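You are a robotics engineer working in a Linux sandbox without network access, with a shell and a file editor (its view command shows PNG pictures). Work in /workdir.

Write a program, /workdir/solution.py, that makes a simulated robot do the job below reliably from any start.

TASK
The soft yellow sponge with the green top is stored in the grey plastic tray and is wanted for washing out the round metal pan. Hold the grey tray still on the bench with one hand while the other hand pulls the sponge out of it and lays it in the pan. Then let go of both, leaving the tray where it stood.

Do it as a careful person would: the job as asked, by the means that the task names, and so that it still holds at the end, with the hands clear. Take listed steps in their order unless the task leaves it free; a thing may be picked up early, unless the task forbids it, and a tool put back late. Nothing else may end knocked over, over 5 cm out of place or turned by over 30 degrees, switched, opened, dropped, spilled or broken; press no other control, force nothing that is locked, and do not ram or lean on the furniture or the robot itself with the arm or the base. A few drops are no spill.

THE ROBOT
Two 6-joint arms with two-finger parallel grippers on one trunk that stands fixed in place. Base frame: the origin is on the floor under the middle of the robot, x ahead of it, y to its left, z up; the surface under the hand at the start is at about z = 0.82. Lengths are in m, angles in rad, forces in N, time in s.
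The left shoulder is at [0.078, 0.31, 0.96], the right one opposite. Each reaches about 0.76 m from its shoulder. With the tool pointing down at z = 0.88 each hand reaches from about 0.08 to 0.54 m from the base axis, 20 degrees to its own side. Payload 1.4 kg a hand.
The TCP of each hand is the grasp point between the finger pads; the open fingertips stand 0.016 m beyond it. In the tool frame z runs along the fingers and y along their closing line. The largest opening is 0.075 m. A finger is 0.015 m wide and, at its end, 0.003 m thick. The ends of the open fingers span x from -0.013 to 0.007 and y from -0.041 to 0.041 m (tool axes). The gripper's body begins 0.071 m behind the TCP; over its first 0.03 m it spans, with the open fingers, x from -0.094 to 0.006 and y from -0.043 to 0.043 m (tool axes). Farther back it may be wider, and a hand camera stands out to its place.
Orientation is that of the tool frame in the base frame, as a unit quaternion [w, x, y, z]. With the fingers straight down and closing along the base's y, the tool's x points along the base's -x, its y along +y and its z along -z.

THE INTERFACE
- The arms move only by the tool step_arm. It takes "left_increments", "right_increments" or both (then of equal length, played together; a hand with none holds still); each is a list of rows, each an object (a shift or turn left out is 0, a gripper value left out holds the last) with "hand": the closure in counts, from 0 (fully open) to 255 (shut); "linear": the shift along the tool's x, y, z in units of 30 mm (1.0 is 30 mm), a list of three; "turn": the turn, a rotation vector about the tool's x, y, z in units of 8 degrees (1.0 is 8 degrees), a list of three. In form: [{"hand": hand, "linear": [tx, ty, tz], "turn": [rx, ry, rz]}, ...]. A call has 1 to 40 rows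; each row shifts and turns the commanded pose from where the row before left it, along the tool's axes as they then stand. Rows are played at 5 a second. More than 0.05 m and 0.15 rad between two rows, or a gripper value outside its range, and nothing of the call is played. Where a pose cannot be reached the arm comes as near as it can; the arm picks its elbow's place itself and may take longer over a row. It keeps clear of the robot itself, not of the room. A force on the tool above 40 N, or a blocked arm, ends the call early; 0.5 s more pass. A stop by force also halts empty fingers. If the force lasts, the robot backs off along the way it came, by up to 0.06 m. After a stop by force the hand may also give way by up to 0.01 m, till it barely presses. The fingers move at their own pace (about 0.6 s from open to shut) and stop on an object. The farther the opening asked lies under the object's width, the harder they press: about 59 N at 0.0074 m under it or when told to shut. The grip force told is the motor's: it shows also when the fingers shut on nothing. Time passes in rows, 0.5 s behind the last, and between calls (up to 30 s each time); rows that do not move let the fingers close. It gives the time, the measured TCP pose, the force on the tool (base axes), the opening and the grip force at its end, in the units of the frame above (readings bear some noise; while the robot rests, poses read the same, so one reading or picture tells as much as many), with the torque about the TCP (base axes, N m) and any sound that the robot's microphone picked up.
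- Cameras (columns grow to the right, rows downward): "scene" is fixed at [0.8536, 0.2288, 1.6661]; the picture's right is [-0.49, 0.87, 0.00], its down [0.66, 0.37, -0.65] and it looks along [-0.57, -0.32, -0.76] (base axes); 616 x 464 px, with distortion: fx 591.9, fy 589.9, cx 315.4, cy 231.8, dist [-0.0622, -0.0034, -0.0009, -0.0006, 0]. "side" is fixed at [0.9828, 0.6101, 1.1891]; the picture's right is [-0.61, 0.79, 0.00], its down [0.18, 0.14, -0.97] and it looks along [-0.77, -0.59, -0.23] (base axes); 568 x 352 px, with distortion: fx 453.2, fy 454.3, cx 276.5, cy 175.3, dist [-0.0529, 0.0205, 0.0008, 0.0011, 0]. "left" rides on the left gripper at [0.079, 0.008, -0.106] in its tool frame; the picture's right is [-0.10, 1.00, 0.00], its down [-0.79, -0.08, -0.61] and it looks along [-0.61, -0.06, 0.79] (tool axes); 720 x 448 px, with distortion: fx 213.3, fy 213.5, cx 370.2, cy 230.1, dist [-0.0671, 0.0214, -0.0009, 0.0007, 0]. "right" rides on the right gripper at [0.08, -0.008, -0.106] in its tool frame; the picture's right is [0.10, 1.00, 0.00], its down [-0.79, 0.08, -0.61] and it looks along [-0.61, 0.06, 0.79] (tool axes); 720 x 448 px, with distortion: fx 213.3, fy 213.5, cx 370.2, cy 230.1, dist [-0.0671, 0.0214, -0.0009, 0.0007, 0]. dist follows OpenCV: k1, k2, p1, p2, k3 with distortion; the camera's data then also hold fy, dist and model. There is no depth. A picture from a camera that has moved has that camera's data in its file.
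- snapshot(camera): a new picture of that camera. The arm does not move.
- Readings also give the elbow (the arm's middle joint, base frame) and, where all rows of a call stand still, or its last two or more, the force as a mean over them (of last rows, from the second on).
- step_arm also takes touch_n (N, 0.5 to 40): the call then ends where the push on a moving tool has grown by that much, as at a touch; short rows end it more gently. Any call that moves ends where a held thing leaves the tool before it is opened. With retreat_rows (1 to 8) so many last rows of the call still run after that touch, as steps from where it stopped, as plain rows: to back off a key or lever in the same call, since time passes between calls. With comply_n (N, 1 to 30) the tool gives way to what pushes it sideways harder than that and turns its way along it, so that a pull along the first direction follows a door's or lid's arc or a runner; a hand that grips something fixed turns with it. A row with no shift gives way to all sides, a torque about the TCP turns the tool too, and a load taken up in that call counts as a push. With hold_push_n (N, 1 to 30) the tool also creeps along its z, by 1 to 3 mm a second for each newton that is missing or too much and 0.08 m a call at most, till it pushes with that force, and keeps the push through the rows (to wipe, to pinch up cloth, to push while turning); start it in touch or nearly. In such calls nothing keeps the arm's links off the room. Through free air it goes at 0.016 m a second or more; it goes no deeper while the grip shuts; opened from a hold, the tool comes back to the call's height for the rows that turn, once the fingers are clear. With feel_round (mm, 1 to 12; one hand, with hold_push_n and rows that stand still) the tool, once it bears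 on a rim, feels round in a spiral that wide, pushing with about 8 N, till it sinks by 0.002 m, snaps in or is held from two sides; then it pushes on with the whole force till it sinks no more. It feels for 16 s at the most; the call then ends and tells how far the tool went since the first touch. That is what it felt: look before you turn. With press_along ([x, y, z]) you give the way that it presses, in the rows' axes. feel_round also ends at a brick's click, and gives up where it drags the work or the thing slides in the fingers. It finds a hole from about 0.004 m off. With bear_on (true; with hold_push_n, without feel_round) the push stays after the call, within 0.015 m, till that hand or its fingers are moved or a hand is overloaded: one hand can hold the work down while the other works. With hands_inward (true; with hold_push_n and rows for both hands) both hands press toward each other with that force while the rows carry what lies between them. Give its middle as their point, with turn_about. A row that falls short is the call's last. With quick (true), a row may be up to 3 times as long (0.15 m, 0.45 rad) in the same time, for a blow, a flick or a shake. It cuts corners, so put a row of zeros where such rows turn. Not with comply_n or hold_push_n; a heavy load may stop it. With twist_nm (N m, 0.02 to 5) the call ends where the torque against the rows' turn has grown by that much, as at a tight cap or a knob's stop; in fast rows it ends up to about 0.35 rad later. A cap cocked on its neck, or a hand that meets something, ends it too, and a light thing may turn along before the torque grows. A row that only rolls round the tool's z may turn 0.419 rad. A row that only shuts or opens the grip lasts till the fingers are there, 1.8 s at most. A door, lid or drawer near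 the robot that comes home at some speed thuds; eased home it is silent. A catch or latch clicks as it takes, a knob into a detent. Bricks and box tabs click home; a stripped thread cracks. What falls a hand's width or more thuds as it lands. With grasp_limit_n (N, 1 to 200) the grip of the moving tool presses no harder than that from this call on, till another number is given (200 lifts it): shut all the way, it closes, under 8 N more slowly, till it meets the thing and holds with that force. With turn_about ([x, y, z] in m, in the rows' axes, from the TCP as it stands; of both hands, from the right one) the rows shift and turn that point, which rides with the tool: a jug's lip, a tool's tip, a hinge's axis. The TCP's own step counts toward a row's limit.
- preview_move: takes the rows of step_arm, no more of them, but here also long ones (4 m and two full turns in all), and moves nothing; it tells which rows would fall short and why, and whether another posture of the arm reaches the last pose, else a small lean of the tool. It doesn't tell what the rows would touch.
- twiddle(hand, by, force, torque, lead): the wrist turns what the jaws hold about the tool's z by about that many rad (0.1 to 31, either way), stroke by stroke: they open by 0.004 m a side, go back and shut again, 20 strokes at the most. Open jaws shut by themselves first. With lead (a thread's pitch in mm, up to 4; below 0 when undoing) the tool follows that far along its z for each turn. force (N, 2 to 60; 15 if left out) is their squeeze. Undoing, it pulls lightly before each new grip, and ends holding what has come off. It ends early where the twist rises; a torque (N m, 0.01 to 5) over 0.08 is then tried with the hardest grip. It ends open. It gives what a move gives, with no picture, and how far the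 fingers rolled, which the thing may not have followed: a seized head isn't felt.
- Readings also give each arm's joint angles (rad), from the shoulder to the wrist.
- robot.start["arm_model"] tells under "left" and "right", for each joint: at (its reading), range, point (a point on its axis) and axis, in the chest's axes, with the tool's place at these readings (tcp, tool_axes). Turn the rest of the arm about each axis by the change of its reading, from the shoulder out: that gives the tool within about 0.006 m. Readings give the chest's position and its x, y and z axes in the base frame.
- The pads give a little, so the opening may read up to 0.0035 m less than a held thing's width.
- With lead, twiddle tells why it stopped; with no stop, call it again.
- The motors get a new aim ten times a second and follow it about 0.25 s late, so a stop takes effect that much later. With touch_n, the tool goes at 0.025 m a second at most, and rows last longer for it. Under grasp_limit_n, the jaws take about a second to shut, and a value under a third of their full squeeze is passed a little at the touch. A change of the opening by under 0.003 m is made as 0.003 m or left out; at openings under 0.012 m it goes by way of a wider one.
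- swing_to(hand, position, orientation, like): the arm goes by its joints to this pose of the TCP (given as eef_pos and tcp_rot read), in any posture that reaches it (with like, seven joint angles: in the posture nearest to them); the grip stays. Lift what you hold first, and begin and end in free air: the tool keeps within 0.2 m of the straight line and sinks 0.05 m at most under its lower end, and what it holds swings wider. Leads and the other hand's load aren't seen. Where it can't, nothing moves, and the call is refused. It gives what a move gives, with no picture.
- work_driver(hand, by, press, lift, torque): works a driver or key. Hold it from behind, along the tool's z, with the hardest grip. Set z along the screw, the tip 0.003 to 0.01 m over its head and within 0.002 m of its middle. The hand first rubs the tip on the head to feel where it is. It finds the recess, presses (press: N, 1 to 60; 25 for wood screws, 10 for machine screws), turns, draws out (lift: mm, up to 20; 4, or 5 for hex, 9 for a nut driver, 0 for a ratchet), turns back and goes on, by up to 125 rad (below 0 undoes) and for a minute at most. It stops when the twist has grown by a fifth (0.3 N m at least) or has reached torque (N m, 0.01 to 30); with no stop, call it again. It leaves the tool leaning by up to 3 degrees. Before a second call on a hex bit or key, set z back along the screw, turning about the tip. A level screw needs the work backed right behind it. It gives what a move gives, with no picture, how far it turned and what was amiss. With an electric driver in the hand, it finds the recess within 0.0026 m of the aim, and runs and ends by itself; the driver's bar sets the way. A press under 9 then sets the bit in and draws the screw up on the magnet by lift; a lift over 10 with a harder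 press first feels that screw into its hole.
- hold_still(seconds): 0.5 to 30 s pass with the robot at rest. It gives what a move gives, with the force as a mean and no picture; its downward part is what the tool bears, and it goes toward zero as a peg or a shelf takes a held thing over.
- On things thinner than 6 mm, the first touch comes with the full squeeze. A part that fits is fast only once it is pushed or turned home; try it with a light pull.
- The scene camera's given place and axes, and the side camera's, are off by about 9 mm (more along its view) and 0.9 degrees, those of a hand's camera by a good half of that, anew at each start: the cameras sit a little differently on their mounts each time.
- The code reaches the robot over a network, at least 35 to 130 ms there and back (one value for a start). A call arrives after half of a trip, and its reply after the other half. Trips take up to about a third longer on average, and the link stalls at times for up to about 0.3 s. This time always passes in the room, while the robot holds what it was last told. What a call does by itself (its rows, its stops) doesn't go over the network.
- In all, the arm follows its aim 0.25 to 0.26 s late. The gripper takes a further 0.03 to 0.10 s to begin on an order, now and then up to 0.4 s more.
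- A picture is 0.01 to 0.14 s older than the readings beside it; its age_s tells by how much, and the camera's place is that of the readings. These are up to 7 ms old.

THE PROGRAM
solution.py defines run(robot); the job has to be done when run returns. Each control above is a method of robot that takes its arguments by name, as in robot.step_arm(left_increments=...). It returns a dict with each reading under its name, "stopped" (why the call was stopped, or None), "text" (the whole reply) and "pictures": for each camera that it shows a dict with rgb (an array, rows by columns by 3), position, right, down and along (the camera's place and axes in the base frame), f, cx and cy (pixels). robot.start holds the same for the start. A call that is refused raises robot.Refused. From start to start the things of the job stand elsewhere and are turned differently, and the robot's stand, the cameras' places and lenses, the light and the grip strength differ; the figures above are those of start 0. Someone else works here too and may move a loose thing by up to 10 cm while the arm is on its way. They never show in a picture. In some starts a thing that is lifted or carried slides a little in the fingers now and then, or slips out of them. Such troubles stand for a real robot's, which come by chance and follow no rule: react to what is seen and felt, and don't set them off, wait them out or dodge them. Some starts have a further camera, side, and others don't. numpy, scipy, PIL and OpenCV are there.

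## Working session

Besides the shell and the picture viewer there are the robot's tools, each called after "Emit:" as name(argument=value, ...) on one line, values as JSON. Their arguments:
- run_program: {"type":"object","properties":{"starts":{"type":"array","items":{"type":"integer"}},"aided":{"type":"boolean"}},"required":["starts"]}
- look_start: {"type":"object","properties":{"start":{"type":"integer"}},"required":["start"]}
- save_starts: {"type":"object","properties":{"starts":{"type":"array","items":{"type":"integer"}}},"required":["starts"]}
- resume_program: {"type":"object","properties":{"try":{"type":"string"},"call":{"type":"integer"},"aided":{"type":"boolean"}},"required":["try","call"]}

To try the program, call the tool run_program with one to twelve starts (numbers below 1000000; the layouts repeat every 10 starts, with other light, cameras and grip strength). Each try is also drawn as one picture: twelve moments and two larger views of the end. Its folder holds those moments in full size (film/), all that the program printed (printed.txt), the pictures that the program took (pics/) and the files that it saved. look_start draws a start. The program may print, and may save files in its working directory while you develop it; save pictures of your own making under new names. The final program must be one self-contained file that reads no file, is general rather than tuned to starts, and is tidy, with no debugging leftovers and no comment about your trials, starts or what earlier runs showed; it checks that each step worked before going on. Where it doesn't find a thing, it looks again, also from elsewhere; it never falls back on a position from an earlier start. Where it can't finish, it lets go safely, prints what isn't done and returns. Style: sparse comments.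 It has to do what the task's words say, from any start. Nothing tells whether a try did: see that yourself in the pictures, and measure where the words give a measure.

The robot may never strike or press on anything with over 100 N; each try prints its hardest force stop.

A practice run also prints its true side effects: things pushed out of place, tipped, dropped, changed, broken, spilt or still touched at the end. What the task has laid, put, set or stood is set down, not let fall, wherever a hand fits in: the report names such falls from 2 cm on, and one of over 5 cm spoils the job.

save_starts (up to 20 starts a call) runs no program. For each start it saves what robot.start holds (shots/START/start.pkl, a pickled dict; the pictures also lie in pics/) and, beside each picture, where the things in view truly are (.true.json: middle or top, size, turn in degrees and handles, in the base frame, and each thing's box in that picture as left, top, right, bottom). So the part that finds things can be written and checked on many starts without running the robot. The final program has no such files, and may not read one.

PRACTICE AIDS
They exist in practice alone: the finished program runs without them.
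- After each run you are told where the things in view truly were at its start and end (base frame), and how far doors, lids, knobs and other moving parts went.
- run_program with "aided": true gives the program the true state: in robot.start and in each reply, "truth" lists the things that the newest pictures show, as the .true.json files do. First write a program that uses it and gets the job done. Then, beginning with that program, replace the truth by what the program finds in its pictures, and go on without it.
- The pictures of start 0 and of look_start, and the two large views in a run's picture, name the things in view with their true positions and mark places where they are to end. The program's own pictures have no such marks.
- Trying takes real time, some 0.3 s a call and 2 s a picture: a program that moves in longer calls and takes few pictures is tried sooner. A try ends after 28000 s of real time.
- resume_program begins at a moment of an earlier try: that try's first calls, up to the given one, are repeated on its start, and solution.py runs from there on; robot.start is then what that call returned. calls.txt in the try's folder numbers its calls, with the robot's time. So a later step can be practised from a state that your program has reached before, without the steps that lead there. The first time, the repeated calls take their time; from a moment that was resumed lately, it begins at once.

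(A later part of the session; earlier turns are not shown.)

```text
truly, at the start (base frame, m): parts tray middle [0.405, 0.02, 0.84], turned 0.0 degrees; sponge middle [0.405, 0.02, 0.84]; soil pan middle [0.421, -0.223, 0.845], turned 119.0 degrees; battery cell middle [0.565, -0.32, 0.852], turned -70.0 degrees; circuit board middle [0.592, -0.2, 0.828], turned -89.0 degrees; red servo horn middle [0.593, 0.246, 0.863], turned to 50.0 degrees (shut -80.0, open 80.0); servo middle [0.59, 0.26, 0.838], turned -96.0 degrees; battery cell middle [0.565, -0.5, 0.852], turned -70.0 degrees; circuit board middle [0.592, -0.1, 0.828], turned -90.0 degrees; blue servo horn middle [0.587, 0.165, 0.863], turned to -40.0 degrees (shut -80.0, open 80.0); servo middle [0.59, 0.18, 0.838], turned -86.0 degrees; gear motor middle [0.62, 0.624, 0.839], turned -82.0 degrees; board programmer flash key middle [0.692, -0.225, 0.865], slid to -0.0 (shut 0.0, open 0.003); circuit board middle [0.592, 0.0, 0.828], turned -92.0 degrees; cell tester contact arm middle [0.724, -0.35, 0.935], turned to 110.0 degrees (shut 0.0, open 110.0)
truly, at the end (base frame, m): parts tray middle [0.403, 0.019, 0.84], turned 0.0 degrees; sponge middle [0.42, -0.226, 0.84]; soil pan middle [0.421, -0.223, 0.845], turned 119.0 degrees; blue servo horn middle [0.587, 0.165, 0.863], turned to -40.0 degrees (shut -80.0, open 80.0); circuit board middle [0.592, 0.0, 0.828], turned -92.0 degrees; servo middle [0.59, 0.18, 0.838], turned -86.0 degrees; circuit board middle [0.592, -0.1, 0.828], turned -90.0 degrees; circuit board middle [0.592, -0.2, 0.828], turned -89.0 degrees; battery cell middle [0.565, -0.32, 0.852], turned -70.0 degrees; red servo horn middle [0.593, 0.246, 0.863], turned to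 50.0 degrees (shut -80.0, open 80.0); servo middle [0.59, 0.26, 0.838], turned -96.0 degrees; servo tester dial middle [0.7, 0.09, 0.882], turned to 0.0 degrees (shut 0.0, open 120.0); board programmer flash key middle [0.692, -0.225, 0.865], slid to -0.0 (shut 0.0, open 0.003); board programmer safety lid middle [0.713, -0.102, 0.876], turned to -0.0 degrees (shut 0.0, open 100.0); board programmer firmware dial middle [0.742, -0.206, 0.872], turned to 0.0 degrees (shut 0.0, open 120.0)
truly, parts that move: red servo horn turns from -80 (shut) to 80 (open) degrees: 50 at the start, 50 to 50 on the way, 50 at the end; blue servo horn turns from -80 (shut) to 80 (open) degrees: -40 at the start, -40 to -40 on the way, -40 at the end; board programmer flash key slides from 0 (shut) to 3 (open) mm: -0 at the start, -0 to -0 on the way, -0 at the end; cell tester contact arm turns from 0 (shut) to 110 (open) degrees: 110 at the start, 110 to 110 on the way, 110 at the end; board programmer safety lid turns from 0 (shut) to 100 (open) degrees: -0 at the start, -0 to -0 on the way, -0 at the end; servo tester dial turns from 0 (shut) to 120 (open) degrees: 0 at the start, 0 to 0 on the way, 0 at the end; board programmer firmware dial turns from 0 (shut) to 120 (open) degrees: 0 at the start, 0 to 0 on the way, 0 at the end
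The sponge lies in the pan.

start 38: the program ran to its end; ended at 76 s after 47 calls; force stops 0; side effects: none; picture: runs/018_start38/film.png
truly, at the start (base frame, m): parts tray middle [0.377, 0.07, 0.84], turned 0.0 degrees; sponge middle [0.378, 0.07, 0.84]; soil pan middle [0.417, -0.278, 0.845], turned 18.0 degrees; battery cell middle [0.537, -0.27, 0.852], turned -70.0 degrees; red servo horn middle [0.593, 0.296, 0.863], turned to 50.0 degrees (shut -80.0, open 80.0); blue servo horn middle [0.587, 0.215, 0.863], turned to -40.0 degrees (shut -80.0, open 80.0); servo middle [0.59, 0.31, 0.838], turned -96.0 degrees; circuit board middle [0.592, -0.15, 0.828], turned -89.0 degrees; servo middle [0.59, 0.23, 0.838], turned -86.0 degrees; battery cell middle [0.537, -0.45, 0.852], turned -70.0 degrees; circuit board middle [0.592, -0.05, 0.828], turned -90.0 degrees; board programmer flash key middle [0.692, -0.175, 0.865], slid to -0.0 (shut 0.0, open 0.003); cell tester contact arm middle [0.724, -0.3, 0.935], turned to 110.0 degrees (shut 0.0, open 110.0); circuit board middle [0.592, 0.05, 0.828], turned -92.0 degrees; cell tester test key middle [0.702, -0.38, 0.867], slid to -0.0 (shut 0.0, open 0.003); servo tester dial middle [0.7, 0.14, 0.882], turned to 0.0 degrees (shut 0.0, open 120.0)
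truly, at the end (base frame, m): parts tray middle [0.377, 0.069, 0.84], turned 0.0 degrees; sponge middle [0.413, -0.287, 0.84]; soil pan middle [0.417, -0.278, 0.845], turned 18.0 degrees; battery cell middle [0.537, -0.27, 0.852], turned -70.0 degrees; battery cell middle [0.537, -0.45, 0.852], turned -70.0 degrees; circuit board middle [0.592, -0.15, 0.828], turned -89.0 degrees; cell tester contact arm middle [0.724, -0.3, 0.935], turned to 110.0 degrees (shut 0.0, open 110.0); cell tester test key middle [0.702, -0.38, 0.867], slid to -0.0 (shut 0.0, open 0.003); board programmer flash key middle [0.692, -0.175, 0.865], slid to -0.0 (shut 0.0, open 0.003); blue servo horn middle [0.587, 0.215, 0.863], turned to -40.0 degrees (shut -80.0, open 80.0); circuit board middle [0.592, -0.05, 0.828], turned -90.0 degrees; circuit board middle [0.592, 0.05, 0.828], turned -92.0 degrees; servo middle [0.59, 0.23, 0.838], turned -86.0 degrees; board programmer firmware dial middle [0.742, -0.156, 0.872], turned to 0.0 degrees (shut 0.0, open 120.0); red servo horn middle [0.593, 0.296, 0.863], turned to 50.0 degrees (shut -80.0, open 80.0); servo middle [0.59, 0.31, 0.838], turned -96.0 degrees
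truly, parts that move: red servo horn turns from -80 (shut) to 80 (open) degrees: 50 at the start, 50 to 50 on the way, 50 at the end; blue servo horn turns from -80 (shut) to 80 (open) degrees: -40 at the start, -40 to -40 on the way, -40 at the end; board programmer flash key slides from 0 (shut) to 3 (open) mm: -0 at the start, -0 to -0 on the way, -0 at the end; cell tester contact arm turns from 0 (shut) to 110 (open) degrees: 110 at the start, 110 to 110 on the way, 110 at the end; cell tester test key slides from 0 (shut) to 3 (open) mm: -0 at the start, -0 to -0 on the way, -0 at the end; servo tester dial turns from 0 (shut) to 120 (open) degrees: 0 at the start, 0 to 0 on the way, 0 at the end; board programmer safety lid turns from 0 (shut) to 100 (open) degrees: -0 at the start, -0 to -0 on the way, -0 at the end; board programmer firmware dial turns from 0 (shut) to 120 (open) degrees: 0 at the start, 0 to 0 on the way, 0 at the end
The sponge lies in the pan.

start 640589: the program ran to its end; ended at 71 s after 46 calls; force stops 0; side effects: none; picture: runs/018_start640589/film.png
truly, at the start (base frame, m): parts tray middle [0.425, 0.07, 0.84], turned 0.0 degrees; sponge middle [0.426, 0.07, 0.84]; soil pan middle [0.439, -0.245, 0.845], turned -74.0 degrees; battery cell middle [0.585, -0.27, 0.852], turned -70.0 degrees; battery cell middle [0.585, -0.45, 0.852], turned -70.0 degrees; circuit board middle [0.642, -0.15, 0.828], turned -89.0 degrees; red servo horn middle [0.643, 0.296, 0.863], turned to 50.0 degrees (shut -80.0, open 80.0); servo middle [0.64, 0.31, 0.838], turned -96.0 degrees; circuit board middle [0.642, -0.05, 0.828], turned -90.0 degrees; blue servo horn middle [0.637, 0.215, 0.863], turned to -40.0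 degrees (shut -80.0, open 80.0); servo middle [0.64, 0.23, 0.838], turned -86.0 degrees
truly, at the end (base frame, m): parts tray middle [0.425, 0.069, 0.84], turned 0.0 degrees; sponge middle [0.437, -0.248, 0.84]; soil pan middle [0.439, -0.245, 0.845], turned -74.0 degrees; battery cell middle [0.585, -0.27, 0.852], turned -70.0 degrees; battery cell middle [0.585, -0.45, 0.852], turned -70.0 degrees; circuit board middle [0.642, -0.15, 0.828], turned -89.0 degrees; blue servo horn middle [0.637, 0.215, 0.863], turned to -40.0 degrees (shut -80.0, open 80.0); servo middle [0.64, 0.23, 0.838], turned -86.0 degrees; circuit board middle [0.642, 0.05, 0.828], turned -92.0 degrees; circuit board middle [0.642, -0.05, 0.828], turned -90.0 degrees; board programmer flash key middle [0.742, -0.175, 0.865], slid to -0.0 (shut 0.0, open 0.003); red servo horn middle [0.643, 0.296, 0.863], turned to 50.0 degrees (shut -80.0, open 80.0); cell tester contact arm middle [0.774, -0.3, 0.935], turned to 110.0 degrees (shut 0.0, open 110.0); servo middle [0.64, 0.31, 0.838], turned -96.0 degrees; cell tester test key middle [0.752, -0.38, 0.867], slid to -0.0 (shut 0.0, open 0.003); board programmer firmware dial middle [0.792, -0.156, 0.872], turned to 0.0 degrees (shut 0.0, open 120.0)
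truly, parts that move: red servo horn turns from -80 (shut) to 80 (open) degrees: 50 at the start, 50 to 50 on the way, 50 at the end; blue servo horn turns from -80 (shut) to 80 (open) degrees: -40 at the start, -40 to -40 on the way, -40 at the end; board programmer safety lid turns from 0 (shut) to 100 (open) degrees: -0 at the start, -0 to -0 on the way, -0 at the end; board programmer flash key slides from 0 (shut) to 3 (open) mm: -0 at the start, -0 to -0 on the way, -0 at the end; servo tester dial turns from 0 (shut) to 120 (open) degrees: 0 at the start, 0 to 0 on the way, 0 at the end; board programmer firmware dial turns from 0 (shut) to 120 (open) degrees: 0 at the start, 0 to 0 on the way, 0 at the end; cell tester contact arm turns from 0 (shut) to 110 (open) degrees: 110 at the start, 110 to 110 on the way, 110 at the end; cell tester test key slides from 0 (shut) to 3 (open) mm: -0 at the start, -0 to -0 on the way, -0 at the end
The sponge lies in the pan.

start 1502: the program ran to its end; ended at 73 s after 47 calls; force stops 0; side effects: none; picture: runs/018_start1502/film.png
truly, at the start (base frame, m): parts tray middle [0.397, 0.07, 0.84], turned 0.0 degrees; sponge middle [0.398, 0.07, 0.84]; soil pan middle [0.4, -0.136, 0.845], turned 137.0 degrees; battery cell middle [0.557, -0.27, 0.852], turned -70.0 degrees; circuit board middle [0.592, -0.15, 0.828], turned -89.0 degrees; red servo horn middle [0.593, 0.296, 0.863], turned to 50.0 degrees (shut -80.0, open 80.0); circuit board middle [0.592, -0.05, 0.828], turned -90.0 degrees; servo middle [0.59, 0.31, 0.838], turned -96.0 degrees; battery cell middle [0.557, -0.45, 0.852], turned -70.0 degrees; servo middle [0.59, 0.23, 0.838], turned -86.0 degrees; circuit board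 middle [0.592, 0.05, 0.828], turned -92.0 degrees; board programmer flash key middle [0.692, -0.175, 0.865], slid to -0.0 (shut 0.0, open 0.003); gear motor middle [0.62, 0.674, 0.839], turned -82.0 degrees
truly, at the end (base frame, m): parts tray middle [0.397, 0.07, 0.84], turned 0.0 degrees; sponge middle [0.399, -0.139, 0.84]; soil pan middle [0.4, -0.136, 0.845], turned 137.0 degrees; battery cell middle [0.557, -0.27, 0.852], turned -70.0 degrees; circuit board middle [0.592, -0.15, 0.828], turned -89.0 degrees; circuit board middle [0.592, -0.05, 0.828], turned -90.0 degrees; board programmer flash key middle [0.692, -0.175, 0.865], slid to -0.0 (shut 0.0, open 0.003); circuit board middle [0.592, 0.05, 0.828], turned -92.0 degrees; servo middle [0.59, 0.23, 0.838], turned -86.0 degrees; board programmer safety lid middle [0.713, -0.052, 0.876], turned to -0.0 degrees (shut 0.0, open 100.0); board programmer firmware dial middle [0.742, -0.156, 0.872], turned to 0.0 degrees (shut 0.0, open 120.0); red servo horn middle [0.593, 0.296, 0.863], turned to 50.0 degrees (shut -80.0, open 80.0); cell tester contact arm middle [0.724, -0.3, 0.935], turned to 110.0 degrees (shut 0.0, open 110.0); battery cell middle [0.557, -0.45, 0.852], turned -70.0 degrees; servo middle [0.59, 0.31, 0.838], turned -96.0 degrees; cell tester test key middle [0.702, -0.38, 0.867], slid to -0.0 (shut 0.0, open 0.003)
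truly, parts that move: red servo horn turns from -80 (shut) to 80 (open) degrees: 50 at the start, 50 to 50 on the way, 50 at the end; board programmer flash key slides from 0 (shut) to 3 (open) mm: -0 at the start, -0 to -0 on the way, -0 at the end; board programmer safety lid turns from 0 (shut) to 100 (open) degrees: -0 at the start, -0 to -0 on the way, -0 at the end; board programmer firmware dial turns from 0 (shut) to 120 (open) degrees: 0 at the start, 0 to 0 on the way, 0 at the end; servo tester dial turns from 0 (shut) to 120 (open) degrees: 0 at the start, 0 to 0 on the way, 0 at the end; cell tester contact arm turns from 0 (shut) to 110 (open) degrees: 110 at the start, 110 to 110 on the way, 110 at the end; blue servo horn turns from -80 (shut) to 80 (open) degrees: -40 at the start, -40 to -40 on the way, -40 at the end; cell tester test key slides from 0 (shut) to 3 (open) mm: -0 at the start, -0 to -0 on the way, -0 at the end
The sponge lies in the pan.

start 88881: the program ran to its end; ended at 71 s after 47 calls; force stops 0; side effects: none; picture: runs/018_start88881/film.png
truly, at the start (base frame, m): parts tray middle [0.452, 0.07, 0.84], turned 0.0 degrees; sponge middle [0.453, 0.07, 0.84]; soil pan middle [0.432, -0.317, 0.845], turned 1.0 degrees; battery cell middle [0.612, -0.27, 0.852], turned -70.0 degrees; circuit board middle [0.592, -0.15, 0.828], turned -89.0 degrees; red servo horn middle [0.593, 0.296, 0.863], turned to 50.0 degrees (shut -80.0, open 80.0); servo middle [0.59, 0.31, 0.838], turned -96.0 degrees; blue servo horn middle [0.587, 0.215, 0.863], turned to -40.0 degrees (shut -80.0, open 80.0); servo middle [0.59, 0.23, 0.838], turned -86.0 degrees; circuit board middle [0.592, -0.05, 0.828], turned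 -90.0 degrees; battery cell middle [0.612, -0.45, 0.852], turned -70.0 degrees; board programmer flash key middle [0.692, -0.175, 0.865], slid to -0.0 (shut 0.0, open 0.003); cell tester contact arm middle [0.724, -0.3, 0.935], turned to 110.0 degrees (shut 0.0, open 110.0); cell tester test key middle [0.702, -0.38, 0.867], slid to -0.0 (shut 0.0, open 0.003); circuit board middle [0.592, 0.05, 0.828], turned -92.0 degrees
truly, at the end (base frame, m): parts tray middle [0.452, 0.07, 0.84], turned 0.0 degrees; sponge middle [0.429, -0.318, 0.84]; soil pan middle [0.432, -0.317, 0.845], turned 1.0 degrees; battery cell middle [0.612, -0.27, 0.852], turned -70.0 degrees; battery cell middle [0.612, -0.45, 0.852], turned -70.0 degrees; circuit board middle [0.592, -0.15, 0.828], turned -89.0 degrees; blue servo horn middle [0.587, 0.215, 0.863], turned to -40.0 degrees (shut -80.0, open 80.0); cell tester test key middle [0.702, -0.38, 0.867], slid to -0.0 (shut 0.0, open 0.003); circuit board middle [0.592, 0.05, 0.828], turned -92.0 degrees; cell tester contact arm middle [0.724, -0.3, 0.935], turned to 110.0 degrees (shut 0.0, open 110.0); servo middle [0.59, 0.23, 0.838], turned -86.0 degrees; board programmer flash key middle [0.692, -0.175, 0.865], slid to -0.0 (shut 0.0, open 0.003); circuit board middle [0.592, -0.05, 0.828], turned -90.0 degrees; red servo horn middle [0.593, 0.296, 0.863], turned to 50.0 degrees (shut -80.0, open 80.0); servo middle [0.59, 0.31, 0.838], turned -96.0 degrees; servo tester dial middle [0.7, 0.14, 0.882], turned to 0.0 degrees (shut 0.0, open 120.0)
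truly, parts that move: red servo horn turns from -80 (shut) to 80 (open) degrees: 50 at the start, 50 to 50 on the way, 50 at the end; blue servo horn turns from -80 (shut) to 80 (open) degrees: -40 at the start, -40 to -40 on the way, -40 at the end; board programmer flash key slides from 0 (shut) to 3 (open) mm: -0 at the start, -0 to -0 on the way, -0 at the end; cell tester contact arm turns from 0 (shut) to 110 (open) degrees: 110 at the start, 110 to 110 on the way, 110 at the end; cell tester test key slides from 0 (shut) to 3 (open) mm: -0 at the start, -0 to -0 on the way, -0 at the end; board programmer safety lid turns from 0 (shut) to 100 (open) degrees: -0 at the start, -0 to -0 on the way, -0 at the end; servo tester dial turns from 0 (shut) to 120 (open) degrees: 0 at the start, 0 to 0 on the way, 0 at the end; board programmer firmware dial turns from 0 (shut) to 120 (open) degrees: 0 at the start, 0 to 0 on the way, 0 at the end
The sponge lies in the pan.
```

```bash
cd /workdir; python - <<'EOF'
import glob,cv2,numpy as np
rows=[]
for d in sorted(glob.glob('runs/018_*')):
    fs=sorted(glob.glob(d+'/film/*.png'));ims=[]
    for k in (7,8,11):
        im=cv2.resize(cv2.imread(fs[k]),(320,241),interpolation=cv2.INTER_AREA)
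        cv2.putText(im,d[14:]+' '+fs[k].split('_')[-1][:-4],(4,16),0,0.5,(0,255,255),1);ims.append(im)
    rows.append(np.hstack(ims))
cv2.imwrite('tmp/m2.png',np.vstack([np.hstack(rows[i:i+2]) for i in range(0,12,2)]))
EOF
cmp solution.py tmp/final_v1.py && cmp solution.py runs/018_start38/solution.py && echo same; cat runs/018_*/printed.txt | sort | uniq -c
```

```text
same
     12 The sponge lies in the pan.
```

View /workdir/tmp/m2.png

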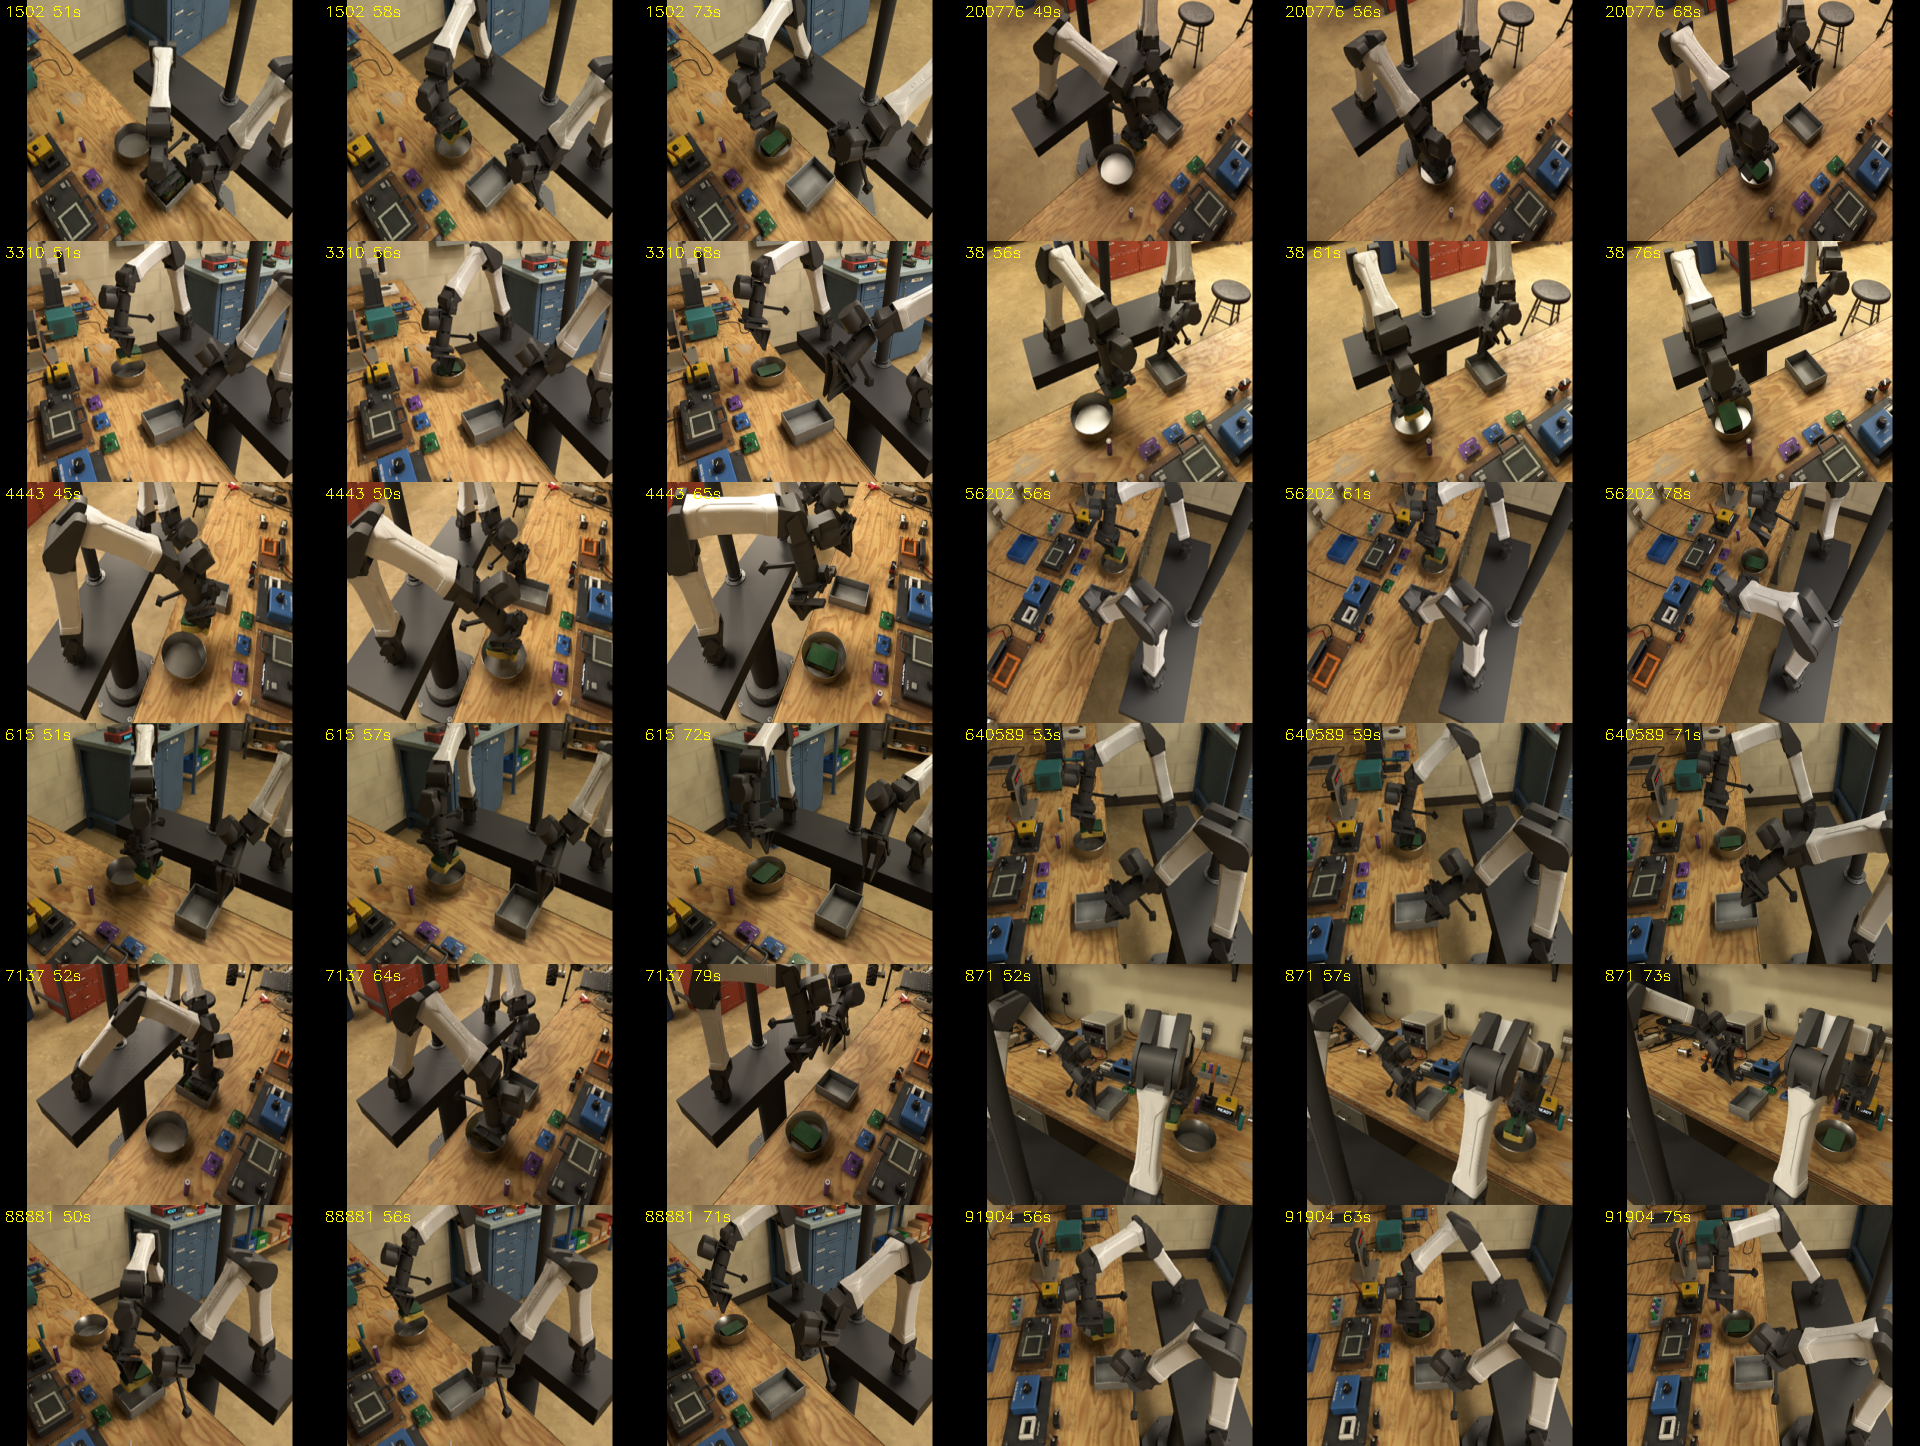

